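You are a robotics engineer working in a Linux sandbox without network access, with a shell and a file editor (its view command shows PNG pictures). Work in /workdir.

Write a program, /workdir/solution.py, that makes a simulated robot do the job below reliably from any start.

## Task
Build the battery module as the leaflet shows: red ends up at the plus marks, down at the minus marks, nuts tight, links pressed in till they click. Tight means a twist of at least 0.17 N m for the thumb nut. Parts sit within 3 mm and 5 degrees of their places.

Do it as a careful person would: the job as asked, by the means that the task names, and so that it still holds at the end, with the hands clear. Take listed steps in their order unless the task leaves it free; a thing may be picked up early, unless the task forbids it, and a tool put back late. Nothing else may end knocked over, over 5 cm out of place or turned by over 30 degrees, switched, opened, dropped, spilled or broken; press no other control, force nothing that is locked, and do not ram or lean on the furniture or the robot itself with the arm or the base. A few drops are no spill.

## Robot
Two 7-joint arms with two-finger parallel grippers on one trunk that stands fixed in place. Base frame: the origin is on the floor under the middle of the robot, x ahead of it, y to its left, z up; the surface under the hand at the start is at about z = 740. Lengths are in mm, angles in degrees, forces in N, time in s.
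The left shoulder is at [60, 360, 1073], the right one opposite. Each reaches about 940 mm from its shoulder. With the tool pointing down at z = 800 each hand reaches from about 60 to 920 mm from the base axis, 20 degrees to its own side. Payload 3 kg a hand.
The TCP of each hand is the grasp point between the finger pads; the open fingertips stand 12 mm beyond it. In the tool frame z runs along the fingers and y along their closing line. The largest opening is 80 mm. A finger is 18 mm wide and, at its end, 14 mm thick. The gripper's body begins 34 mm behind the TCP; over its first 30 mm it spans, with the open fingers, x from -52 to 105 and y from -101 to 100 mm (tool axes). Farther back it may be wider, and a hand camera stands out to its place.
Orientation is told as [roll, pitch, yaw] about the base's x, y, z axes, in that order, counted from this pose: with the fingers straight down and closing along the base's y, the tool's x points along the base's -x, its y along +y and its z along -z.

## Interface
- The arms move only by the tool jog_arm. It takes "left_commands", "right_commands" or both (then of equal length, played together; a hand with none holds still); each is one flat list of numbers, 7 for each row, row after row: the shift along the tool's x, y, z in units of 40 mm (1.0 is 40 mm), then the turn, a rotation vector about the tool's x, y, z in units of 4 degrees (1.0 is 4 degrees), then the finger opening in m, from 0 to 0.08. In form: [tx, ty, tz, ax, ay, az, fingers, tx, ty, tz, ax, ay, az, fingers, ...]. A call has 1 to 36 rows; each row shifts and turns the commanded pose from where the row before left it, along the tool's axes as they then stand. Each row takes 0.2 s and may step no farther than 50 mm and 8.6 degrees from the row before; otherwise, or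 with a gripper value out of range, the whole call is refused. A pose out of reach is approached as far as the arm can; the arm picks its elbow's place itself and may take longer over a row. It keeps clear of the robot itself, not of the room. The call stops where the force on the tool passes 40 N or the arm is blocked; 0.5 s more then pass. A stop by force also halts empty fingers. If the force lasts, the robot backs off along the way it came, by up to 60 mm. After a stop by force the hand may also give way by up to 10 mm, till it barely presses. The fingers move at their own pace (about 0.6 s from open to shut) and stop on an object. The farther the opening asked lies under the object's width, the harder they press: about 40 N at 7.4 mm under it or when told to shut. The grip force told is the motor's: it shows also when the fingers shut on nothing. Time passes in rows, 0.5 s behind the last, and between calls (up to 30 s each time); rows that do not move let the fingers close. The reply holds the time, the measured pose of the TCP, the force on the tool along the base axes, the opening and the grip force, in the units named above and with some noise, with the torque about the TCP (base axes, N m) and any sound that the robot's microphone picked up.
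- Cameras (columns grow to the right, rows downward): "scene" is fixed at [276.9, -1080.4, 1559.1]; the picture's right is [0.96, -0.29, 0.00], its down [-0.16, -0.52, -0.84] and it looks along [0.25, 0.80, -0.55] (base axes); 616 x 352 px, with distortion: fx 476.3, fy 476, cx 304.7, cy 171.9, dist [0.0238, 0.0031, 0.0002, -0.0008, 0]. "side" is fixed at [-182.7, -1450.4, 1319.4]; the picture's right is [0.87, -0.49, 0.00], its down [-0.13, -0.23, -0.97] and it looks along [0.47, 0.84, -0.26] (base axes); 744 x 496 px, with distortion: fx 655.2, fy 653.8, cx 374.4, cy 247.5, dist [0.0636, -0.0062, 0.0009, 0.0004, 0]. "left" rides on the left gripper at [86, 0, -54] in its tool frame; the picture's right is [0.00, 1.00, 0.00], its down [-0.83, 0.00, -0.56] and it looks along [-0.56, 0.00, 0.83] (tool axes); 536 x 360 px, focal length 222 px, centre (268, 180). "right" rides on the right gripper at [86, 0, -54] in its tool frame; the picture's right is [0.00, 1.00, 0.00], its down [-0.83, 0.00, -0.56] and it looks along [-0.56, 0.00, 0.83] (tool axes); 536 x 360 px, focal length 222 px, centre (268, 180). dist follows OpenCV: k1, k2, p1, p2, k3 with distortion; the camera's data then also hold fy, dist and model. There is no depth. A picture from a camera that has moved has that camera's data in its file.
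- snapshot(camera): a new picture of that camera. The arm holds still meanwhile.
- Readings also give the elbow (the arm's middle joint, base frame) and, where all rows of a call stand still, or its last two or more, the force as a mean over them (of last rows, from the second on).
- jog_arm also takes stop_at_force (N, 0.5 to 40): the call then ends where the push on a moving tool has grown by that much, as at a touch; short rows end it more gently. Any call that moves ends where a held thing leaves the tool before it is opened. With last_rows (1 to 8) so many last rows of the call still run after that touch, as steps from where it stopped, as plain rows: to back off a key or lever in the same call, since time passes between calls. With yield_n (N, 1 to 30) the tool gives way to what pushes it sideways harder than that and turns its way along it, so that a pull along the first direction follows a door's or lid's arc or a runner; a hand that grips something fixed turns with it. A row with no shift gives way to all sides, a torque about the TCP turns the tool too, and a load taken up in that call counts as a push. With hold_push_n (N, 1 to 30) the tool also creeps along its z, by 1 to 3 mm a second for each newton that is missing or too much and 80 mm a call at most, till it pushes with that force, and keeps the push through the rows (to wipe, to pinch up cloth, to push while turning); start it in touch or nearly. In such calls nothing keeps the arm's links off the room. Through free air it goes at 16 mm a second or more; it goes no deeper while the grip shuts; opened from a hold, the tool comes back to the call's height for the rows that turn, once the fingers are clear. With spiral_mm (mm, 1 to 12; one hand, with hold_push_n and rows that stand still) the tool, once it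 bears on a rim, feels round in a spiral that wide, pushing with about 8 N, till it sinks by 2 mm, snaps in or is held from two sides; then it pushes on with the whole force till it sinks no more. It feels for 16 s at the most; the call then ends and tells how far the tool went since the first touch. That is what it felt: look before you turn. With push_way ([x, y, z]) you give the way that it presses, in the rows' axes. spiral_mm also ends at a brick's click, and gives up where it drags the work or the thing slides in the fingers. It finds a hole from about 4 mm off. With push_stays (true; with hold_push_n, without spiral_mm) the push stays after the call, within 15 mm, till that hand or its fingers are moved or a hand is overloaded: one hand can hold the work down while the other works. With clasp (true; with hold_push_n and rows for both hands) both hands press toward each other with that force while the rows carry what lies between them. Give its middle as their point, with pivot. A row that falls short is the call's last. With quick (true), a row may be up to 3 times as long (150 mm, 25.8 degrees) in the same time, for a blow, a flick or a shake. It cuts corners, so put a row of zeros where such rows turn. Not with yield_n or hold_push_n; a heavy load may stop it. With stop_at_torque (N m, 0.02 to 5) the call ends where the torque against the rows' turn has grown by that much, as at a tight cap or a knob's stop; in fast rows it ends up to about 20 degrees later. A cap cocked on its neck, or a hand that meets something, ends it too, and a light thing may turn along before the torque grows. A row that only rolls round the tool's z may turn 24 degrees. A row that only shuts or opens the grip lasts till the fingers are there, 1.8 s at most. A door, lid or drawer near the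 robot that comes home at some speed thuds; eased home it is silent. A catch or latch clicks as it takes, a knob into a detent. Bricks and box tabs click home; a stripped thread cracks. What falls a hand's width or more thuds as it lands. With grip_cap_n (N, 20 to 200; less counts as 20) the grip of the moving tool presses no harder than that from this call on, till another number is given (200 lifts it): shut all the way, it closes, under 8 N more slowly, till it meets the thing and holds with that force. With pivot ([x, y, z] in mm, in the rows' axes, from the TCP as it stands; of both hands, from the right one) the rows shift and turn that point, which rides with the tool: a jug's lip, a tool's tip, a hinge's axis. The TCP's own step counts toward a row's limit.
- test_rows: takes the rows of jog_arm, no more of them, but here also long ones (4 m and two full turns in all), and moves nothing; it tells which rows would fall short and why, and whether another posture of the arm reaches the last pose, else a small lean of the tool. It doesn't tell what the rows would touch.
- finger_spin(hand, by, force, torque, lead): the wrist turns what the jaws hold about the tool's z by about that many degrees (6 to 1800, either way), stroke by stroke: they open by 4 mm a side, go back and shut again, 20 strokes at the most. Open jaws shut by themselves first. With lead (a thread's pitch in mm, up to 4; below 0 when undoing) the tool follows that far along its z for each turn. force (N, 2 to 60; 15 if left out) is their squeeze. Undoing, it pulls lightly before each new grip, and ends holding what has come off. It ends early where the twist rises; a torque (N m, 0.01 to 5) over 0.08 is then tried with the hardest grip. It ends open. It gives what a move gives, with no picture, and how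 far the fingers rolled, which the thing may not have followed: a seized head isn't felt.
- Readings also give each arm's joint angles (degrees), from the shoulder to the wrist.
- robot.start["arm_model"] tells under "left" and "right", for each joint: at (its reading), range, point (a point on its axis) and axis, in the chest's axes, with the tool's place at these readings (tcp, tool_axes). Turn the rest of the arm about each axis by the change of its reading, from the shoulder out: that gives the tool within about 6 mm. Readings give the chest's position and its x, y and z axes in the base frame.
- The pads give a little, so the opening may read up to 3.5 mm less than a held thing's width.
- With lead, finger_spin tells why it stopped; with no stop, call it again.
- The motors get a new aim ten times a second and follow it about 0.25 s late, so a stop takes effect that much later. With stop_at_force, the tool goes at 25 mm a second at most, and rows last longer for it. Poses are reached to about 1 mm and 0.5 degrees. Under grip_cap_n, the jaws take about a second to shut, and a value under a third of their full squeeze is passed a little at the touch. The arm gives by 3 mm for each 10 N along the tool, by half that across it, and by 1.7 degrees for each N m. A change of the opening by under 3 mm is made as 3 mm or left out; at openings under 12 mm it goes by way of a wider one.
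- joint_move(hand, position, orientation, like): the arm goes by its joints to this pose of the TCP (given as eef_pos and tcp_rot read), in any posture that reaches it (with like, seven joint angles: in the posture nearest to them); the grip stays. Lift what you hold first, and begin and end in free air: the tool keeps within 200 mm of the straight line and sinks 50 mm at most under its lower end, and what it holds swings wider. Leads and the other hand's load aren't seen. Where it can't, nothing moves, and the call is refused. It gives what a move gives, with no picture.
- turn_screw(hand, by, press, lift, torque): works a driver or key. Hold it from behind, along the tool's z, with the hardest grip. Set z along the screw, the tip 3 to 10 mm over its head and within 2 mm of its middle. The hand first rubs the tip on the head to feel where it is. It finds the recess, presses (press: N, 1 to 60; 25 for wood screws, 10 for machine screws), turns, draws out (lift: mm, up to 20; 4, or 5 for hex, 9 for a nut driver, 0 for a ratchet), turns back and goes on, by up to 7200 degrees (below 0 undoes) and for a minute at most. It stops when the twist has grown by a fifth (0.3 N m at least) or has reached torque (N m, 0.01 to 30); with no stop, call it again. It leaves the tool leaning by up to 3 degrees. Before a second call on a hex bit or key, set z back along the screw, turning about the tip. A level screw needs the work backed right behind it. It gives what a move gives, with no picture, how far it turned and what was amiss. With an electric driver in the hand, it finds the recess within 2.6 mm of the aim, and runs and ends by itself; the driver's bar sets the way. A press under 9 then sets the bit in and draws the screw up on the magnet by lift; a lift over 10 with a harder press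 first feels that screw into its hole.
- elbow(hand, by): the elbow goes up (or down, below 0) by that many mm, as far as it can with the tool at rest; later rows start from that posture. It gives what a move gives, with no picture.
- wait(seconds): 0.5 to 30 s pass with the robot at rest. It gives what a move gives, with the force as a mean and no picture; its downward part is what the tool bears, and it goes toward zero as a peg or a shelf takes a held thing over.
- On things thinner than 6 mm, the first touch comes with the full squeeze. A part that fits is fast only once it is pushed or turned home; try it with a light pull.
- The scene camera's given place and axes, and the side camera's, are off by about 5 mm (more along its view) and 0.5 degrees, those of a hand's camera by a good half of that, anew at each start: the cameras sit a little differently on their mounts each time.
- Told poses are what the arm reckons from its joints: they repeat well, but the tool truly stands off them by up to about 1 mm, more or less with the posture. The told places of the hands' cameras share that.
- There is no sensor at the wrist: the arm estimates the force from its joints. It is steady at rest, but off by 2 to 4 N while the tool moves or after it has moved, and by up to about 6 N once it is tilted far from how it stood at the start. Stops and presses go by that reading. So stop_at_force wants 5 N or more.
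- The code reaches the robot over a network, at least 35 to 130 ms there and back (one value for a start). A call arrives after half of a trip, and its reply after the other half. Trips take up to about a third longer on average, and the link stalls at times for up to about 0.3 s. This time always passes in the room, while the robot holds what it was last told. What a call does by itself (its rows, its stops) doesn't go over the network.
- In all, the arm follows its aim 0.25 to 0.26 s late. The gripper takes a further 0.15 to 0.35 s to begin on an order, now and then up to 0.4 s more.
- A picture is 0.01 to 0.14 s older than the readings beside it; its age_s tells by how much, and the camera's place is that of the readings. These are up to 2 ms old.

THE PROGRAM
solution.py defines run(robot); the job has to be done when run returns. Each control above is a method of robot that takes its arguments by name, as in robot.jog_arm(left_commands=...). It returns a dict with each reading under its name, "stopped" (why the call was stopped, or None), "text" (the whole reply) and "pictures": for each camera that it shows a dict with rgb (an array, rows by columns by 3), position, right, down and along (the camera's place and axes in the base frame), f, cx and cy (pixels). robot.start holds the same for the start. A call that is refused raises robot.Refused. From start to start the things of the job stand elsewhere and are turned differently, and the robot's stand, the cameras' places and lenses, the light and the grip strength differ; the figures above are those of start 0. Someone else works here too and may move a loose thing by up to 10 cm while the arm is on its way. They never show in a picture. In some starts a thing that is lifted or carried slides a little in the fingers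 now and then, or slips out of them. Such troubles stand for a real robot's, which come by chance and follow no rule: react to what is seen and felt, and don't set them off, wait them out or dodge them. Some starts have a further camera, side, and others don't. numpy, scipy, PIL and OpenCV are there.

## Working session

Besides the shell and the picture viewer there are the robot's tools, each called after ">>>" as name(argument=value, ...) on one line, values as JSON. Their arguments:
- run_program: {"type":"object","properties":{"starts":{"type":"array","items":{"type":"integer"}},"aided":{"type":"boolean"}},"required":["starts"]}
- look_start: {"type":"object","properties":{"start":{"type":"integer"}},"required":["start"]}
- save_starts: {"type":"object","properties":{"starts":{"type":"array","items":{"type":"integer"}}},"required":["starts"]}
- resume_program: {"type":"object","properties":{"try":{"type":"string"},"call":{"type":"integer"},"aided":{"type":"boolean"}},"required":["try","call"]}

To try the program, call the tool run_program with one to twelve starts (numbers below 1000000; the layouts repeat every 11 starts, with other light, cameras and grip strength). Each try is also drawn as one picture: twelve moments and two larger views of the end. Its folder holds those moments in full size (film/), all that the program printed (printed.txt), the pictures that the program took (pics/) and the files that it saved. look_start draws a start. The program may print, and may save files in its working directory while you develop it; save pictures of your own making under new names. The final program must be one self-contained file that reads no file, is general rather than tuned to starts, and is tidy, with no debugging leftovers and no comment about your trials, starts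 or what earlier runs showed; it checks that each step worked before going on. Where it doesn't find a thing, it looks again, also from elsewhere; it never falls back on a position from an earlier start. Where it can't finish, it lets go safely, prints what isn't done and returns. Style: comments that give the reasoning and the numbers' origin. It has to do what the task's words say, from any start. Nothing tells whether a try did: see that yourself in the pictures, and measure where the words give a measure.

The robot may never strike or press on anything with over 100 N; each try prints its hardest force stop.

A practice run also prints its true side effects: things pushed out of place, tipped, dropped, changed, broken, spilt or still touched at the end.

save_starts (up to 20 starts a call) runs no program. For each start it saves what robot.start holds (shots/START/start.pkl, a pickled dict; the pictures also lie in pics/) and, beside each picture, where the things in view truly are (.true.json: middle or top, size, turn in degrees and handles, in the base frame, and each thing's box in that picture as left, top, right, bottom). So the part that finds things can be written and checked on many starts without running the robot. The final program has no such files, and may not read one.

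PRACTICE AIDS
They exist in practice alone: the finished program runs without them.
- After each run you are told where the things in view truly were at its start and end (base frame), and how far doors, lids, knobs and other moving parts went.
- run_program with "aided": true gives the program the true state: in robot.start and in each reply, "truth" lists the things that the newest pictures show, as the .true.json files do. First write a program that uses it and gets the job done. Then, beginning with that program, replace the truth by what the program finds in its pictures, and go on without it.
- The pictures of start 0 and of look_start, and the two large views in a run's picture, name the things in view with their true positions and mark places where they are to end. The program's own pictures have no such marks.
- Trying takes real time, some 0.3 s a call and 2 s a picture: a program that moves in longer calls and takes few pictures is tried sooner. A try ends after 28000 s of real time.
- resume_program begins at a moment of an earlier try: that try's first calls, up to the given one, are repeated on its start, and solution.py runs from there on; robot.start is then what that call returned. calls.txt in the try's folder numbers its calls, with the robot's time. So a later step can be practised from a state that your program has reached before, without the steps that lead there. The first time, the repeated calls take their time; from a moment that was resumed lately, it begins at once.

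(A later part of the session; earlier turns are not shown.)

View /workdir/w/o.png

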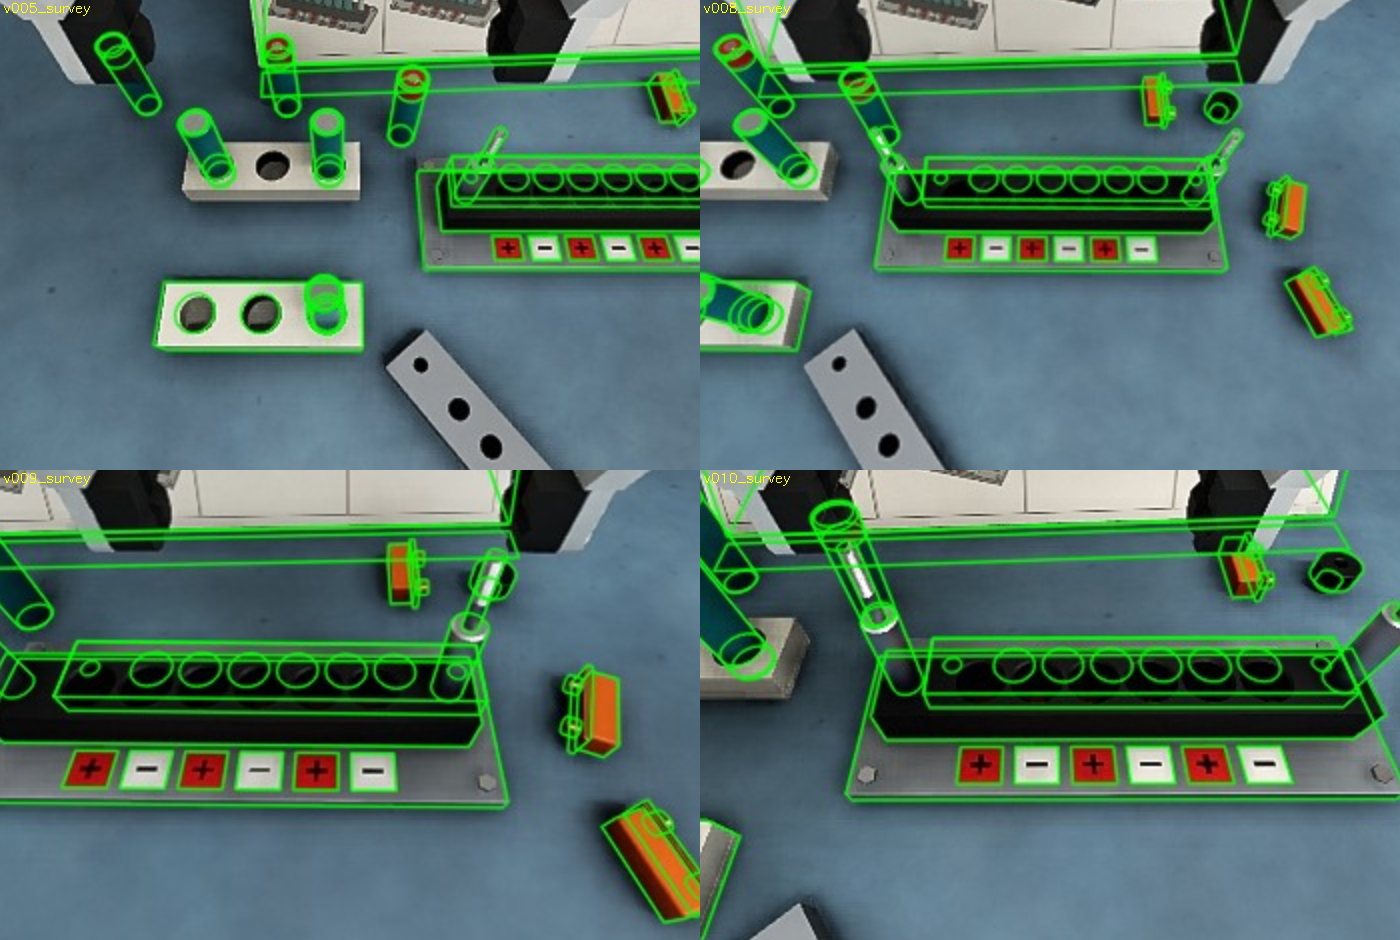

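```bash
cd /workdir; echo == 4; grep -E "link" runs/017_start4/log.txt | grep -E "cand|found" | cut -c1-130 | head -40; echo == 5;  grep -v -e cand -e found -e unwound -e TEXT runs/017_start5/log.txt | sed -n '22,60p' | cut -c1-260; grep test_rows runs/017_start5/log.txt | tail -5 | cut -c1-330
```

```text
== 4
  66.7      cand link 0.85 (array([ 624.2, -209. ,  751.8]), 1) True
  66.7      cand link 0.77 (array([ 713.4, -163.2,  747.7]), 93) True
  66.7      cand link 0.51 (array([1009.9, -552.8,  747.8]), 92) True
  66.7      cand link 0.54 (array([1012.5, -552.1,  747.5]), 93) True
  66.7      cand link 0.5 (array([1020.9, -542.2,  749.7]), 171) True
  66.7      cand link 0.5 (array([1019.9, -541.6,  750.6]), 180) True
  66.7      cand link 0.52 (array([1010.5, -553. ,  747.6]), 93) True
  66.7      cand link 0.54 (array([1010.9, -552.4,  747.7]), 93) True
  66.7      cand link 0.52 (array([1012.2, -552.3,  747.6]), 93) True
  66.7      cand link 0.56 (array([1012.7, -551.5,  747.5]), 92) True
  66.7      cand link 0.52 (array([1010.5, -553.1,  747.7]), 93) True
  66.7      cand link 0.5 (array([1011. , -554. ,  747.4]), 93) True
  66.7      cand link 0.52 (array([1020.2, -541.2,  750.5]), 179) True
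  66.7      cand link 0.56 (array([1020.2, -544.2,  747.6]), 92) False
  66.7      cand link 0.5 (array([1015.2, -544.6,  750.6]), 180) False
  66.7      cand link 0.52 (array([1011. , -553.7,  747.4]), 93) False
  66.7      cand link 0.51 (array([1019.8, -542.3,  750.3]), 179) False
  66.7      cand link 0.54 (array([1012.5, -551.8,  747.6]), 93) False
  66.7      cand link 0.52 (array([1011. , -553.1,  747.5]), 93) False
  66.7      cand link 0.48 (array([1010. , -556.2,  747.4]), 93) False
  66.7      cand link 0.49 (array([1009.8, -553.8,  747.6]), 93) False
  66.7      cand link 0.51 (array([1010.7, -553.5,  747.6]), 93) False
  66.7      cand link 0.5 (array([1016.1, -544.9,  750.2]), 180) False
  66.7      cand link 0.48 (array([1011.7, -552.6,  747.3]), 83) False
  66.7   found link [ 624.2 -209.   751.8] tilt 0.7 yaw -110.8
  66.7   found link [ 713.4 -163.2  747.7] tilt 93.1 yaw 97.0
  66.7   found link [1020.2 -544.2  747.6] tilt 92.0 yaw 31.6
 793.0      cand link seats [np.float64(0.04), np.float64(0.05)]
 793.0      cand link 0.83 (array([542.8,  -0.1, 751.7]), 0) True
 793.0      cand link 0.41 (array([1016.7, -559.4,  745.5]), 158) True
 793.0      cand link 0.4 (array([1028. , -572.4,  751.5]), 1) True
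 793.0      cand link 0.43 (array([1009.6, -561.2,  747.7]), 92) True
 793.0      cand link 0.42 (array([1008. , -560.8,  750.5]), 179) True
 793.0      cand link 0.45 (array([1009.9, -551.9,  750.1]), 153) True
 793.0      cand link 0.4 (array([1028.6, -572.8,  751.5]), 0) True
 793.0      cand link 0.42 (array([1009.7, -556.8,  747.7]), 93) True
 793.0      cand link 0.55 (array([1011.5, -551.1,  747.8]), 92) False
 793.0      cand link 0.48 (array([1012.5, -549.5,  747.6]), 93) False
 793.0      cand link 0.43 (array([1007.7, -560.5,  750.6]), 180) False
 793.0      cand link 0.41 (array([1009.6, -554.5,  747.7]), 92) False
== 5
  88.5   move left cell pick [857.5 148.7 804. ] lean 21 yaw -177 open 37 -> SEAT [769.7 114.8 818. ] lean 21 yaw -120
  89.8     go l [857.5 148.1 850. ] [  -0.   21. -177.] miss [-0.  -0.5  1.   0.2  0.  -0.1] w 36.8 F [-1. -1.  1.]   
  91.4     go l [857.5 147.7 824.3] [  -0.   21. -177.] miss [-0.  -0.9  0.3  0.2 -0.1 -0.2] w 36.8 F [-0. -1.  0.] {'stop_at_force': 10}  
  93.0     go l [858.3 149.3 804. ] [   0.   21. -177.] miss [ 0.8  0.7 -0.  -0.3 -0.2 -0.2] w 36.8 F [ 0. -0.  2.] {'stop_at_force': 10}  
  94.3     go l [858.2 149.2 804. ] [   0.   21. -176.] miss [ 0.3  0.2 -0.  -0.  -0.1  0.4] w 20.6 F [ 0. -0.  2.]   
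  98.5     go l [770.5 114.5 848.6] [  -0.   21. -120.] miss [ 0.4 -0.8 -0.4 -0.1  0.3  0.1] w 20.6 F [1. 0. 1.]   
  98.5   load#12 cell share 0.88 shift(tool) [ 0.04 -0.08  0.12] turn [ 0.04 -0.69  0.01]
  99.7     go l [770.2 115.5 845.3] [  -0.   21. -120.] miss [0.1 0.2 0.3 0.  0.2 0.1] w 20.6 F [-0.  0.  1.]   
 100.7     go l [770.2 115.5 841.2] [  -0.   21. -120.] miss [0.1 0.2 0.2 0.  0.2 0.1] w 20.6 F [-0. -0.  3.]   
 101.7     go l [770.1 115.6 837.9] [   0.   21. -120.] miss [-0.   0.3 -0.1  0.1 -0.3  0. ] w 20.6 F [-0. -0.  3.]   
 103.8     go l [770.6 115.4 817.9] [   0.   22. -120.] miss [ 0.5 -0.1  2.8  0.2 -0.1  0. ] w 20.6 F [-1.  1.  7.] {'stop_at_force': 8}  
 103.8   fit_in cell 1 left -0.1 [0.47 0.05] 
 103.8 MARK call 45
 105.6     MISS left joints allow a turn about the tool's z of: [140.0, -230.0] [5.6, 57.8, 25.6, 72.7, -51.3, 60.0, -70.6]
 105.6     go l [770.5 115.4 817.9] [   0.   22. -120.] miss [ 0.4 -0.1  2.8  0.2 -0.1  0. ] w 29.6 F [ 0. -0.  2.]   
 106.5     go l [770.5 116.  834.9] [   0.   22. -120.] miss [ 0.4  0.5 -0.2  0.2 -0.1  0. ] w 29.6 F [-1.  1.  0.]   
 107.5     go l [770.1 116.  859.8] [   0.   22. -120.] miss [-0.2  0.3 -0.2  0.1 -0.   0. ] w 29.6 F [ 0. -0.  2.]   
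 107.5   check#13 cell q 0.72 [770.  114.8 788.5] tilt 0.6 yaw 90.0 moved [ 0.2  0.  -0.5]
 107.5 MARK call 49
 109.9     go l [770.2 115.8 880.4] [   0.   22. -120.] miss [-0.  -0.1  0.4  0.  -0.   0. ] w 29.6 F [-0.  0.  1.]   
 113.5     go l [876.   54.9 815.7] [  0.  36. 165.] miss [-0.6 -0.4 -0.6 -0.2  0.  -0. ] w 80.0 F [ 0. -0.  2.]   
 113.5   close#14 link q 0.74 [858.9  -0.6 747.6] tilt 93.0 yaw 69.5 moved [-1.5  1.  -0.1]
 124.3     go l [ 400.   428.9 1049.7] [-0. -0.  0.] miss [-0.  -1.1 -0.3 -0.3 -0.3  0.3] w 80.0 F [-0. -0.  0.]   
 127.8     go r [ 539.8 -329.5 1000.3] [ 0. 10. -0.] miss [-0.2  0.5  0.3  0.   0.  -0.2] w 80.0 F [ 1. -1. -2.]   
 130.0     go r [ 759.3 -329.8  980.9] [ 0. 10. -0.] miss [-0.7  0.2  0.9  0.   0.  -0.2] w 80.0 F [-0.  0. -0.]   
 132.2     go r [658.9 -89.9 980.9] [ 0. 10.  0.] miss [-1.1  0.1  0.9  0.  -0.1  0.2] w 80.0 F [-1. -0.  0.]   
 134.9     go r [ 399.3 -430.6 1049.2] [ 0. -0.  0.] miss [-0.7 -0.6 -0.8  0.4 -0.3  0. ] w 80.0 F [-1.  1.  0.]   
 137.3     go l [539.7 329.5 999.2] [ 0. 10.  0.] miss [-0.3 -0.5 -0.8 -0.   0.   0.4] w 80.0 F [-0.  0.  0.]   
 139.3     go l [760.1 329.8 980.3] [ 0. 10. -0.] miss [ 0.1 -0.2  0.3  0.   0.1 -0.1] w 80.0 F [-0. -0. -1.]   
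 141.6     go l [660.1  90.1 980.4] [ 0. 10. -0.] miss [ 0.1  0.1  0.4  0.1 -0.  -0.1] w 80.0 F [-1.  1.  1.]   
 141.6 MARK call 69
 161.4     go l [760.5 213.3 848.9] [ -0.  -9. -22.] miss [ 0.   0.6 -0.2 -0.1  0.1  0.1] w 37.6 F [-1. -1.  0.]   
 161.4   close#21 cell q 0.83 [759.6 212.9 775. ] tilt 0.0 yaw 130.5 moved [-0.9  0.2 -0.1]
 161.4   move left cell pick [759.6 212.9 804. ] lean 12 yaw -20 open 37 -> SEAT [769.7  62.8 818. ] lean 12 yaw 30
 162.9     go l [759.8 212.7 848.5] [  0. -12. -19.] miss [ 0.2 -0.2 -0.5  0.1  0.2  0.2] w 37.6 F [0. 0. 0.]   
 164.5     go l [759.3 213.1 824.6] [  0. -12. -19.] miss [-0.3  0.2  0.6 -0.1 -0.4  0.2] w 37.6 F [-0.  0.  1.] {'stop_at_force': 10}  
 166.0     go l [760.1 213.  804.2] [  0. -12. -20.] miss [ 0.5  0.1  0.2  0.1 -0.3 -0.1] w 37.6 F [ 0. -0.  0.] {'stop_at_force': 10}  
 167.4     go l [760.1 213.  804.1] [  0. -12. -20.] miss [ 0.2  0.  -0.   0.1 -0.1 -0.1] w 20.4 F [ 0. -0.  0.]   
 171.6     go l [770.6  63.7 848.9] [  0. -12.  30.] miss [ 0.5  0.8 -0.2 -0.1  0.1  0.1] w 20.4 F [ 0. -1.  0.]   
```

```bash
cd /workdir; f(){ grep -v -e cand -e found -e unwound -e TEXT runs/017_start$1/log.txt | awk -v a=$2 -v b=$3 '$1>=a && $1<=b' | cut -c1-220; }; echo == 7; f 7 1060 1089; echo == 3; f 3 1042 1071; echo == 6; f 6 775 811; echo == 10; f 10 770 804
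```

```text
== 7
1060.6     go r [669.3  -0.9 847.6] [  0.   0. 106.] miss [-0.1  0.1  0.2  0.   0.   0.2] w 24.3 F [-2. -0.  2.]   
1061.8     go r [669.4  -0.4 847.6] [  0.  -0. 101.] miss [-0.1  0.8  0.4  0.1 -0.  40.6] w 24.3 F [-1. -1.  2.] {'stop_at_torque': 0.31} stopped in row 3 (right hand): the torque grew by the amount asked; th 
1061.8   twist True 4.4 28.1
1063.2     go r [669.4  -0.4 847.6] [  0.  -0. 102.] miss [ 0.   0.   0.   0.  -0.   0.6] w 36.2 F [-0.  0.  0.]   
1064.0     go r [669.2  -1.6 846.9] [  0.  -0. 106.] miss [-0.3 -0.4 -0.3  0.1  0.   0.2] w 36.2 F [-0.  1.  1.]   
1065.5     go r [669.3  -1.3 847.3] [  0.  -0. 106.] miss [-0.   0.1  0.3  0.   0.   0.1] w 24.3 F [-1.  0.  2.]   
1068.0     go r [669.3  -1.2 847.4] [ 0. -0. 92.] miss [-0.2  0.   0.2  0.1 -0.  31.9] w 23.7 F [ 1.  2. -0.] {'stop_at_torque': 0.31} stopped in row 6 (right hand): the torque grew by the amount asked; th 
1068.0   twist True 13.1 27.4
1069.4     go r [669.3  -1.2 847.4] [ 0. -0. 93.] miss [0.  0.  0.  0.1 0.  0.5] w 35.8 F [-1.  0. -0.]   
1070.4     go r [669.7  -1.5 887.9] [ 0. -0. 93.] miss [ 0.4 -0.3  0.5  0.1  0.   0.5] w 35.8 F [ 0. -0.  0.]   
1070.4   check#63 thumb nut q 0.77 [669.7  -1.5 837.8] tilt 0.3 yaw 90.0 moved [ 0.1 -0.2 -1. ]
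1070.4 MARK call 333
1074.3     go r [534.7 -89.2 820.2] [ -0. -33.  60.] miss [ 0.   1.   0.2 -0.3  0.1  0. ] w 35.8 F [-0. -2. -0.]   
1076.5     go r [534.9 -89.7 802.5] [ -0. -33.  60.] miss [ 0.2  0.5  0.3  0.1 -0.2  0.1] w 55.7 F [-0. -0. -0.]   
1076.5   close#64 link q 0.91 [541.4 -79.7 747.6] tilt 93.0 yaw -31.5 moved [0.7 0.2 0. ]
1076.5   move right link pick [535.2 -89.9 757.2] lean 33 yaw 59 open 55.4 -> table [530.3 -80.  763.4] lean 57 yaw 180
1078.9     go r [535.7 -90.3 802.3] [ -0. -33.  59.] miss [ 0.5 -0.4  0.1  0.1 -0.2  0.1] w 55.7 F [-1. -1. -0.]   
1080.5     go r [535.  -90.3 777. ] [ -0. -33.  59.] miss [-0.2 -0.4 -0.2  0.1 -0.2  0.2] w 55.7 F [-0. -1.  0.] {'stop_at_force': 10}  
1081.9     go r [534.9 -89.9 757.2] [  0. -33.  58.] miss [-0.3 -0.  -0.  -0.3  0.2 -0.3] w 55.7 F [ 0. -1. -0.] {'stop_at_force': 10}  
1083.8     go r [534.8 -89.9 757.1] [  0. -33.  58.] miss [-0.2 -0.  -0.1 -0.2  0.1 -0.1] w 39.0 F [ 1. -1. -1.]   
1086.5     MISS right hand out of reach, approached as far as the arm can: row 10 (row 10: joint 6 at its end (1 is at the shoulder); short by 1.0 mm and 5.0 degrees) | right joints allow a turn about the tool's z of: [2
1086.5     go r [534.1 -85.2 802.6] [-37.  -5. 110.] miss [  3.6  -5.2  -1.   64.8  30.1 -44.4] w 39.0 F [-0. -1. -2.]   
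1088.1     MISS right joints allow a turn about the tool's z of: [210.0, -140.0] [37.4, 33.7, -6.4, 142.4, 0.8, -32.9, -75.4]
1088.1     go r [533.9 -85.2 802.3] [-37.  -5. 110.] miss [  3.4  -5.2  -1.3  64.8  30.1 -44.4] w 39.0 F [-0. -1. -2.]   
1088.1 TROUBLE the right arm did not get through: it fell short
1088.9     go r [533.8 -85.5 832.1] [-37.  -5. 110.] miss [-0.1 -0.3 -0.2  0.   0.  -0. ] w 39.0 F [-1. -1. -2.]   
== 3
1042.4     go r [ 610.8 -120.3  804. ] [   0.   57. -180.] miss [-0.2 -0.3  0.8 -0.1  0.1 -0.1] w 39.2 F [-2.  1. -1.]   
1042.4   load#64 link share 0.97 shift(tool) [ 0.31 -0.01  0.15] turn [ 0.03 -0.7  -0.01]
1043.4     go r [ 610.9 -119.5  771.5] [   0.   57. -180.] miss [-0.1  0.5  0.3 -0.1 -0.  -0.1] w 39.2 F [-2.  1. -1.]   
1045.3     go r [ 610.8 -120.1  764.2] [   0.   57. -180.] miss [-0.2 -0.1  2.  -0.1  0.1 -0.1] w 39.2 F [-3.  1. -0.] {'stop_at_force': 6} stopped in row 5 (right hand): the force on the tool changed by as muc 
1047.2     go r [ 610.8 -120.1  764.2] [   0.   57. -180.] miss [0. 0. 0. 0. 0. 0.] w 48.1 F [-3.  1. -0.]   
1048.2     go r [ 610.5 -119.8  784.2] [   0.   57. -180.] miss [-0.3  0.3  0.   0.  -0.  -0. ] w 48.1 F [-2.  1. -1.]   
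1049.2     go r [ 610.9 -120.   809.4] [  0.  57. 180.] miss [ 0.2 -0.   0.2  0.1 -0.2  0.1] w 48.1 F [-1.  2. -1.]   
1049.2 MARK call 461
1053.5     go r [ 619.8 -120.   808.4] [ -0. -21.  90.] miss [-0.2  0.  -0.3  0.2 -0.1  0.1] w 29.2 F [-1.  2. -1.]   
1053.5   close#65 link q 0.78 [ 618.3 -118.8  751.5] tilt 0.0 yaw 89.4 moved [-1.7  1.2 -0. ]
1053.5   move right link pick [ 618.3 -118.8  763.7] lean 21 yaw 89 open 29.2 -> SEAT [771.2 -52.  848.4] lean 21 yaw 90
1055.0     go r [ 618.3 -119.3  808.2] [ -0. -21.  90.] miss [-0.  -0.4 -0.5  0.2 -0.1  0.3] w 29.2 F [-0.  1. -1.]   
1056.6     go r [ 618.8 -119.1  784. ] [  0. -21.  89.] miss [ 0.5 -0.2  0.3 -0.3  0.1 -0.1] w 29.2 F [-2.  1. -2.] {'stop_at_force': 10}  
1058.2     go r [ 618.7 -118.4  763.8] [ -0. -21.  89.] miss [ 0.4  0.5  0.1  0.2 -0.1 -0.2] w 29.2 F [-1.  2. -1.] {'stop_at_force': 10}  
1059.6     go r [ 618.3 -118.8  763.9] [ -0. -21.  89.] miss [-0.2 -0.2  0.1  0.1 -0.   0. ] w 14.4 F [-1.  1. -1.]   
1062.6     go r [770.7 -52.4 867.7] [ -0. -21.  90.] miss [-0.5 -0.4 -0.9 -0.2 -0.1 -0.2] w 14.1 F [-1.  1. -1.]   
1062.6   load#66 link share 0.56 shift(tool) [-1.84 -0.06  1.89] turn [ 0.04 -8.54 -0.01]
1064.0     go r [771.4 -52.  866.2] [  0. -13.  90.] miss [ 0.2  0.3  0.3 -0.1 -0.   0.3] w 14.1 F [-1.  1. -1.]   
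1065.0     go r [771.8 -52.1 864. ] [  0. -13.  90.] miss [ 0.6  0.2  2.1  0.  -0.   0.3] w 14.1 F [-2.  1.  4.]   
1066.0     MISS right joints allow a turn about the tool's z of: [200.0, -160.0] | hardest press of base, trunk or arm so far: 43 N | stops so far: 1 [-10.0, 66.3, 51.1, 68.2, -39.5, 58.9, -53.3]
1066.0     go r [771.6 -52.3 863.9] [ -0. -13.  90.] miss [ 0.4  0.   5.   0.3 -0.3 -0.3] w 14.1 F [-2.  1. 10.]   
1067.6     MISS right joints allow a turn about the tool's z of: [200.0, -160.0] | hardest press of base, trunk or arm so far: 43 N | stops so far: 1 [-10.0, 66.4, 51.1, 68.2, -39.5, 58.9, -53.3]
1067.6     go r [771.6 -52.2 863.9] [ -0. -13.  90.] miss [ 0.4  0.1  5.   0.3 -0.3 -0.3] w 14.1 F [-2.  1. 10.]   
1068.6     MISS right joints allow a turn about the tool's z of: [200.0, -160.0] | hardest press of base, trunk or arm so far: 43 N | stops so far: 1 [-10.0, 66.4, 51.1, 68.2, -39.5, 58.9, -53.3]
1068.6     go r [771.6 -52.2 863.9] [ -0. -13.  90.] miss [ 0.4  0.1  5.   0.3 -0.3 -0.3] w 14.1 F [-2.  1. 10.]   
1070.2     MISS right joints allow a turn about the tool's z of: [200.0, -160.0] | hardest press of base, trunk or arm so far: 43 N | stops so far: 1 [-10.0, 66.4, 51.1, 68.2, -39.5, 58.9, -53.3]
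1070.2     go r [771.6 -52.2 863.9] [ -0. -13.  90.] miss [ 0.4  0.1  5.   0.3 -0.3 -0.3] w 14.1 F [-2.  1. 10.]   
1070.2 TROUBLE the right arm did not get through: it fell short
1071.0     go r [771.  -52.8 887.1] [  0. -13.  90.] miss [-0.2 -0.5 -1.8  0.  -0.  -0.2] w 14.1 F [-0.  2. -2.]   
== 6
 781.2   spun [670.12  -1.69 847.38] 65.60087267105021
 781.9     go r [669.2  -1.1 847.8] [-0.  0. 66.] miss [-0.4  0.4  0.4 -0.  -0.1 -0. ] w 37.8 F [-0.  1. -0.]   
 783.6     go r [669.4  -1.3 847.8] [  0.   0. 106.] miss [ 0.  -0.   0.2 -0.1  0.1  0.1] w 37.8 F [2. 2. 0.]   
 785.0     go r [669.7  -1.  847.7] [  0.   0. 106.] miss [ 0.3  0.3  0.  -0.  -0.1  0.2] w 24.0 F [ 2.  4. -0.]   
 787.0     go r [669.9  -1.5 847.8] [-0.  0. 94.] miss [ 0.5 -0.2  0.2 -0.  -0.1 33.9] w 23.5 F [-1.  5. -1.] {'stop_at_torque': 0.31} stopped in row 5 (right hand): the torque grew by the amount asked; th 
 787.0   twist True 11.1 31.6
 788.4     go r [669.9  -1.5 847.7] [-0. -0. 94.] miss [ 0.   0.  -0.1  0.1  0.  -0. ] w 35.6 F [-2.  4. -1.]   
 789.4     go r [669.6  -1.1 847. ] [ -0.   0. 106.] miss [ 0.2  0.2 -0.6  0.  -0.1  0.5] w 35.6 F [-1.  0. -1.]   
 790.7     go r [670.1  -1.4 847.7] [ -0.   0. 106.] miss [ 0.6 -0.2  0.4  0.  -0.   0.2] w 24.0 F [-2. -1. -0.]   
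 792.7     go r [670.2  -1.4 847.8] [ 0. -0. 96.] miss [ 0.8 -0.1  0.2  0.1 -0.  35.4] w 23.5 F [ 0.  3. -2.] {'stop_at_torque': 0.31} stopped in row 5 (right hand): the torque grew by the amount asked; th 
 792.7   twist True 9.6 32.4
 794.0     go r [670.2  -1.4 847.8] [-0. -0. 96.] miss [ 0.   0.   0.   0.  -0.1 -0. ] w 35.6 F [-1.  1. -2.]   
 794.8     go r [670.3  -1.7 887.6] [ 0. -0. 96.] miss [ 0.1 -0.3 -0.2 -0.  -0.   0. ] w 35.6 F [-1.  0.  0.]   
 794.8   check#40 thumb nut q 0.78 [670.4  -2.  838.6] tilt 0.2 yaw 90.2 moved [ 0.8 -0.5 -0.2]
 794.8 MARK call 269
 798.5     go r [ 599.8 -261.   880.4] [  0. -33.  28.] miss [ 0.7  0.1  0.4  0.1 -0.2 -0.1] w 35.6 F [-1.  3.  0.]   
 799.7     go r [ 599.1 -261.8  801.7] [  0. -33.  29.] miss [ 0.  -0.7 -0.6  0.  -0.1  0.4] w 55.6 F [1. 4. 1.]   
 799.7   close#41 link q 0.88 [ 611.3 -254.4  747.6] tilt 93.0 yaw -60.5 moved [ 1.8  1.1 -0.1]
 799.7    test_rows right hand would fall short: row 5, 6, 7 (row 5: joint 6 at its end (1 is at the shoulder); short by 29.0 mm and 24.0 degrees; another posture of the arm reaches the last pose)
 799.7    test_rows right hand would fall short: row 3, 4, 5, 6, 7, 8 (row 3: joint 6 at its end (1 is at the shoulder); short by 1.0 mm and 26.0 degrees; another posture of the arm reaches the last pose)
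 799.7   move right link pick [ 605.4 -257.7  754. ] lean 0 yaw 29 open 55.4 -> table [ 540.  -126.8  754. ] lean 0 yaw 90
 802.1     go r [ 606.1 -258.7  800. ] [ 0.  0. 30.] miss [ 0.7 -1.  -0.   0.1  0.2  0. ] w 55.6 F [2. 1. 1.]   
 803.0     go r [ 605.4 -257.   798.6] [ 0.  0. 30.] miss [ 0.   0.7 -0.4  0.1  0.2  0. ] w 55.6 F [1. 2. 0.]   
 803.0   close#42 link q 0.91 [ 609.7 -254.7  747.6] tilt 93.0 yaw -61.4 moved [-1.7 -0.3  0. ]
 803.0   move right link pick [ 599.2 -260.4  757.2] lean 33 yaw 29 open 55.4 -> table [530.4 -80.  763.4] lean 57 yaw 180
 805.1     go r [ 605.2 -257.   800.1] [ 0.  0. 30.] miss [-0.2  0.4  0.1  0.1  0.   0. ] w 55.6 F [ 0.  2. -0.]   
 806.8     go r [ 599.7 -260.8  802.6] [ -1. -33.  29.] miss [ 0.5 -0.4  0.3 -0.5 -0.1 -0.1] w 55.6 F [-2.  3. -0.]   
 806.8   close#43 link q 0.87 [ 611.  -254.2  747.6] tilt 93.0 yaw -60.8 moved [ 1.4  0.5 -0. ]
 806.8    test_rows right hand would fall short: row 5, 6, 7 (row 5: joint 6 at its end (1 is at the shoulder); short by 34.0 mm and 27.0 degrees; another posture of the arm reaches the last pose)
 806.8    test_rows right hand would fall short: row 3, 4, 5, 6, 7, 8 (row 3: joint 6 at its end (1 is at the shoulder); short by 0.0 mm and 29.0 degrees; another posture of the arm reaches the last pose)
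 806.8   move right link pick [ 605.1 -257.5  754. ] lean 0 yaw 29 open 55.4 -> table [ 536.6 -125.9  754. ] lean 0 yaw 60
 809.2     go r [ 604.4 -257.6  799.2] [ 0.  0. 29.] miss [-0.7 -0.1 -0.8  0.2  0.1 -0.1] w 55.6 F [-2.  2. -1.]   
 810.2     go r [ 604.6 -257.3  799.3] [ 0. -0. 29.] miss [-0.5  0.2  0.3  0.2  0.  -0.1] w 55.6 F [-1.  2. -1.]   
 810.2   close#44 link q 0.91 [ 609.6 -254.7  747.6] tilt 93.0 yaw -61.8 moved [-1.4 -0.5  0. ]
 810.2   move right link pick [ 599.1 -260.4  757.2] lean 33 yaw 28 open 55.4 -> table [530.4 -80.  763.4] lean 57 yaw 180
== 10
 771.0     go r [ 703.8 -113.2  757.8] [  0. -33.  69.] miss [ 0.2 -0.   0.5  0.3  0.   0.1] w 55.2 F [-0.  0.  1.] {'stop_at_force': 10}  
 773.0     go r [ 703.7 -113.3  757.4] [  0. -33.  69.] miss [ 0.  -0.1 -0.1  0.2  0.   0. ] w 39.2 F [-1.  0.  1.]   
 780.4     go r [611.7  75.7 803.6] [  -0.   56. -150.] miss [ 0.2  0.6  0.1  0.1  0.4 -0.1] w 39.2 F [-1.  1.  1.]   
 780.4   load#47 link share 0.94 shift(tool) [0.46 0.01 0.41] turn [-0.02 -0.74 -0.  ]
 781.4     go r [611.7  75.5 771.2] [   1.   57. -150.] miss [ 0.2  0.4 -0.3 -0.2 -0.3 -0.1] w 39.2 F [-0.  1.  1.]   
 783.1     go r [611.7  74.8 765.1] [  -0.   57. -150.] miss [ 0.2 -0.3  2.6  0.1 -0.  -0. ] w 39.2 F [-0.  0.  5.] {'stop_at_force': 6}  
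 785.2     MISS right joints allow a turn about the tool's z of: [210.0, -200.0] [-1.8, 60.3, 41.7, 101.7, -156.8, 34.5, -53.3]
 785.2     go r [611.7  74.7 765.2] [  -0.   57. -150.] miss [ 0.2 -0.4  2.7  0.1  0.2  0.1] w 48.0 F [1. 1. 1.]   
 786.2     go r [611.5  74.3 782.7] [  -0.   57. -150.] miss [-0.  -0.8  0.2  0.1  0.2 -0. ] w 48.0 F [0. 1. 1.]   
 787.2     go r [611.1  74.9 808.2] [  -0.   57. -150.] miss [-0.4  0.2  0.6  0.   0.1 -0. ] w 48.0 F [-0. -1.  2.]   
 787.2 MARK call 285
 794.3     go r [ 400.3 -430.4 1049.5] [ 0. -0. -0.] miss [ 0.3 -0.4 -0.5  0.4 -0.2 -0.1] w 48.0 F [ 0. -1.  2.]   
 803.0     go l [620.1  80.1 806.1] [  0.  -3. -60.] miss [ 0.1  0.1 -0.6  0.3  0.2  0.3] w 29.6 F [ 1.  1. -1.]   
 803.0   close#48 link q 0.00 [620.   80.  751.5] tilt 0.0 yaw 120.0 moved [0. 0. 0.]
 803.0 TROUBLE the link is not where it was
```

```bash
cd /workdir; cat w/build.sh; wc -l src/*; cat src/a_head.py src/b_shapes.py
```

```text
#!/bin/bash
# build.sh dev|final [extra tail]
cd /workdir/src
if [ "$1" = final ]; then cat a_head.py b_shapes.py c_vision.py d_arm.py e_plan.py f_job.py | grep -v '#DEV$' > ../solution.py
else cat a_head.py b_shapes.py c_vision.py d_arm.py e_plan.py f_job.py z_dev.py $2 > ../solution.py; fi
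python3 -m py_compile ../solution.py && wc -l ../solution.py
   78 src/a_head.py
  153 src/b_shapes.py
  511 src/c_vision.py
  176 src/d_arm.py
  215 src/e_plan.py
  455 src/f_job.py
   30 src/rec.py
  103 src/z_dev.py
 1721 total
"""Build the battery module of the leaflet: cells, top frame, thumb nuts, links.

The hand cameras find every thing by fitting its measured shape to the pictures.
A part that does not lie ready for its place (on its side, or too far out) is first
set down upright on free table. Over its place, one picture shows both the part in
the fingers and the holder, so that the errors of arm and camera cancel.
Lengths are in mm, angles in degrees; a pose is a 4 x 4 matrix in the base frame.
"""
import itertools
import re

import cv2
import numpy as np
from scipy.ndimage import map_coordinates
from scipy.spatial import cKDTree
from scipy.spatial.transform import Rotation

TABLE = 740.0
EX, EY, EZ = np.eye(3)
DOWN = np.diag([-1.0, 1.0, -1.0])  # the tool's axes at roll = pitch = yaw = 0


class Trouble(Exception):
    """A step went wrong in a way that a fresh look and another try may mend."""


# ---------------------------------------------------------------- geometry

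def turn(degrees):
    """Rotation matrix (or matrices) for a rotation vector given in degrees."""
    return Rotation.from_rotvec(np.radians(degrees)).as_matrix()


def rotvec(matrix):
    return np.degrees(Rotation.from_matrix(matrix).as_rotvec())


def pose(place=(0, 0, 0), axes=np.eye(3)):
    """One pose, or a stack of them."""
    place, axes = np.asarray(place, float), np.asarray(axes, float)
    out = np.zeros(np.broadcast_shapes(place.shape[:-1], axes.shape[:-2]) + (4, 4))
    out[..., :3, :3], out[..., :3, 3], out[..., 3, 3] = axes, place, 1
    return out


def carry(frame, points):
    """Points given in a frame (or in each of a stack of frames), seen from outside it."""
    return points @ np.swapaxes(frame[..., :3, :3], -1, -2) + frame[..., None, :3, 3]


def nudged(frame, change):
    """The pose shifted by change[:3] and turned about its own origin by change[3:]."""
    change = np.asarray(change, float)
    return pose(frame[..., :3, 3] + change[..., :3], turn(change[..., 3:]) @ frame[..., :3, :3])


def raised(frame, by):
    return pose(frame[..., :3, 3] + np.multiply.outer(by, EZ), frame[..., :3, :3])


def size(vector):
    return np.linalg.norm(vector, axis=-1)


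def angle(a, b):
    return np.degrees(np.arctan2(np.linalg.norm(np.cross(a, b), axis=-1), np.sum(a * b, -1)))


def swing(a, b):
    """Rotation vector of the shortest turn that takes direction a to direction b."""
    axis = np.cross(a, b)
    length = size(axis)[..., None]
    return np.where(length > 1e-9, axis / np.maximum(length, 1e-9), EX) * angle(a, b)[..., None]


def tool_axes(yaw=0.0, pitch=0.0):
    return turn(np.multiply.outer(yaw, EZ)) @ turn(np.multiply.outer(pitch, EY)) @ DOWN


# ---------------------------------------------------------------- shapes
# All sizes were measured in close pictures of the hand cameras.

class Prism:
    """A convex outline in x and y, drawn out along z, in one colour class.
    With `facing` it is a flat print (a mark, a hole's mouth) seen from +z or -z only."""

    def __init__(self, outline, z, colour=None, facing=0):
        self.outline, self.z = np.array(outline, float), z
        self.colour, self.facing = colour, facing
        self.corners = np.array([[*point, height] for height in z for point in self.outline])
        self.sides = np.roll(self.outline, -1, 0) - self.outline
        outward = np.c_[self.sides[:, 1], -self.sides[:, 0], 0 * self.sides[:, 0]]
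        outward /= np.linalg.norm(outward, axis=1)[:, None]
        self.normals = np.vstack([outward, EZ, -EZ])
        self.levels = np.r_[np.sum(outward[:, :2] * self.outline, 1), z[1], -z[0]]

    def outside(self, points):
        return (points @ self.normals.T - self.levels).max(-1)

    def skin(self, spacing):
        """Points spread over the surface, each with its normal (rows of six)."""
        def spread(low, high, least=1):
            count = max(least, round((high - low) / spacing))
            return low + (np.arange(count) + 0.5) * (high - low) / count

        rows = []
        if not self.facing:
            ends = np.cumsum(np.linalg.norm(self.sides, axis=1))
            for way in spread(0, ends[-1], 6):
                i = np.searchsorted(ends, way)
                point = self.outline[i] + self.sides[i] * (1 - (ends[i] - way) / np.linalg.norm(self.sides[i]))
                rows += [[*point, z, *self.normals[i]] for z in spread(*self.z)]
        low, high = self.outline.min(0), self.outline.max(0)
        for x, y in itertools.product(spread(low[0], high[0], 2), spread(low[1], high[1], 2)):
            if self.outside(np.array([x, y, np.mean(self.z)])) <= 0:
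                rows += [[x, y, self.z[way > 0], 0, 0, way] for way in (-1, 1) if way != -self.facing]
        return np.array(rows)


def block(x, y, z, colour=None, facing=0):
    return Prism([(x[0], y[0]), (x[1], y[0]), (x[1], y[1]), (x[0], y[1])], z, colour, facing)


def rod(x, radius, z, colour=None, facing=0):
    around = np.radians(np.arange(0, 360, 15))
    return Prism(np.c_[x + radius * np.cos(around), radius * np.sin(around)], z, colour, facing)


def both(half):
    return -half, half


def at(z):
    """The z range of a flat print."""
    return z - 0.06, z + 0.06


class Shape:
    """A kind of thing: its prisms, the colour to look for first, and the ways it can rest
    on the table (axes, the height of its origin, and a malus for how rare that is)."""

    def __init__(self, name, prisms, seed=None, rests=(), spacing=8):
        self.name, self.prisms, self.seed, self.rests = name, prisms, seed, rests
        self.solids = [prism for prism in prisms if not prism.facing]
        self.corners = np.vstack([prism.corners for prism in self.solids])
        probes, colours = [], []
        for prism in prisms:
            skin = prism.skin(spacing)
            for other in prisms:
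                if other is not prism:
                    skin = skin[other.outside(skin[:, :3] + 0.03 * skin[:, 3:]) > 0]
            if prism.colour:
                probes += list(skin)
                colours += [prism.colour] * len(skin)
        self.probes, self.colours = np.array(probes), np.array(colours)
        self.anchors = self.probes[np.isin(self.colours, (seed, "mark", "warm")), :3]
        self.area = np.prod(np.sort(np.ptp(self.corners, axis=0))[1:])
        self.lever = np.linalg.norm(self.corners, axis=1).max()
        self.cloud = np.vstack([self.corners] + [prism.skin(8)[:, :3] for prism in self.solids])


class Thing:
    def __init__(self, shape, frame):
        self.shape, self.pose = shape, frame

    @property
    def place(self):
        return self.pose[:3, 3]

    def cloud(self):
        return carry(self.pose, self.shape.cloud)


UPRIGHT, ON_SIDE, ON_END, INVERTED = np.eye(3), turn(90 * EX), turn(90 * EY), turn(180 * EX)
SLOTS = 26.0 * np.arange(-2.5, 3)  # pockets and frame holes, along the holder
STUDS = both(98.0)

# The cell's z points to its red end.
CELL = Shape("cell", [
    rod(0, 10.4, (-34.2, 22.5), "teal"), rod(0, 10.8, (22.5, 33), "red"),
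    rod(0, 9.5, (-35, -34.2)), rod(0, 10.5, (33, 35)),
    rod(0, 9.05, at(35), "red", 1), rod(0, 8.45, at(-35), "pale", -1),
], "teal", [(UPRIGHT, 35, 0), (INVERTED, 40, 0), (INVERTED, 35, 0.02), (ON_SIDE, 10.5, 0.02)], spacing=10)
FRAME = Shape("top frame", [
    block(both(111), both(18), both(7.3)),
    *(block(both(111), both(18), at(7.28 * way), "pale", way) for way in both(1)),
    *(rod(x, 6.35, at(7.3), "hole", 1) for x in SLOTS),
    *(rod(x, 10.9, at(-7.3), "hole", -1) for x in SLOTS),
    *(rod(x, 4.7, at(7.3 * way), "hole", way) for x in STUDS for way in both(1)),
], "pale", [(UPRIGHT, 7.3, 0), (INVERTED, 7.3, 0.02)], spacing=13)
NUT = Shape("thumb nut", [rod(0, 12.15, (-2.8, 8.3), "dark"), rod(0, 6.6, (-8.3, -2.8), "dark")],
            "dark", [(UPRIGHT, 8.3, 0), (ON_SIDE, 12.15, 0.05), (INVERTED, 8.3, 0.05)], spacing=6)
# On its side a link lies on the edges of its plate and its handle, 3 degrees past level.
LINK = Shape("link", [
    block(both(19.7), both(6.6), (-3, 10.5), "warm"), block(both(21.7), both(8.2), (-5.7, -3), "warm"),
    *(rod(x, 4.5, (-11.5, -5.7), "warm") for x in both(13)),
], "orange", [(turn(93 * EX), 7.6, 0), (UPRIGHT, 11.5, 0.02), (INVERTED, 10.5, 0.05)], spacing=6)
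RACK = Shape("rack", [
    block(both(65), both(20), (0, 24), "pale"), *(rod(x, 12.5, at(24), None, 1) for x in (-42, 0, 42)),
], "pale", [(UPRIGHT, 0, 0)], spacing=14)
# The leaflet (421 x 301, leaning back by 30 degrees) has z along its lower edge and y up.
# The strip of table before it tells it from a larger sheet farther off.
LEAFLET = Shape("leaflet", [
    Prism([(0, 3), (4, 1), (154, 262), (150, 264)], both(210.5), "pale"),
    block((4, 190), (0, 2), both(210.5), "pale"), block((-30, -4), (-0.1, 0), both(210.5), "table"),
], "pale", [(ON_SIDE, 0, 0)], spacing=45)
PARTS = {CELL: 6, FRAME: 1, NUT: 2, LINK: 3}
PAD = [8.45, 9.3, 10.1, -8.4, 7.94, -5.1]


def holder_shape(colours=("mark",) * 6):
    """The holder, x along the row of pockets, with its marks on the +y side."""
    return Shape("holder", [
        block(both(124), (-32, 44.5), (0, 8), "pale"), block(both(111), both(18), (8, 31), "dark"),
        *(block((x - 10, x + 10), (22, 40), at(8.3), colour, 1) for x, colour in zip(SLOTS, colours)),
        *(rod(x, 7, (31, 73.5)) for x in STUDS), *(rod(x, 3, (73.5, 107.5)) for x in STUDS),
    ], "red", [(UPRIGHT, 0, 0)], spacing=20)


def hand_boxes(opening):
    """Fingers (tip, middle, root), palm, camera and wrist as boxes in the tool frame."""
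    gap = opening / 2
    fingers = [(both(9.5), (gap, gap + 13), (-5, 12)), (both(9.5), (gap + 5, gap + 19), (-14, -5)),
               (both(10.5), (gap + 7, gap + 25), (-34, -14))]
    fingers += [(x, (-y[1], -y[0]), z) for x, y, z in fingers]
    body = [(both(27), both(101), (-50, -34)), (both(32), both(102), (-100, -50)),
            ((-53, 30), both(24), (-100, -46)), ((30, 97), both(24), (-110, -46)),
            ((97, 106), both(24), (-110, -55)), (both(38), both(98), (-155, -100)),
            (both(46), both(46), (-290, -100))]
    return np.array(fingers + body, float)
```

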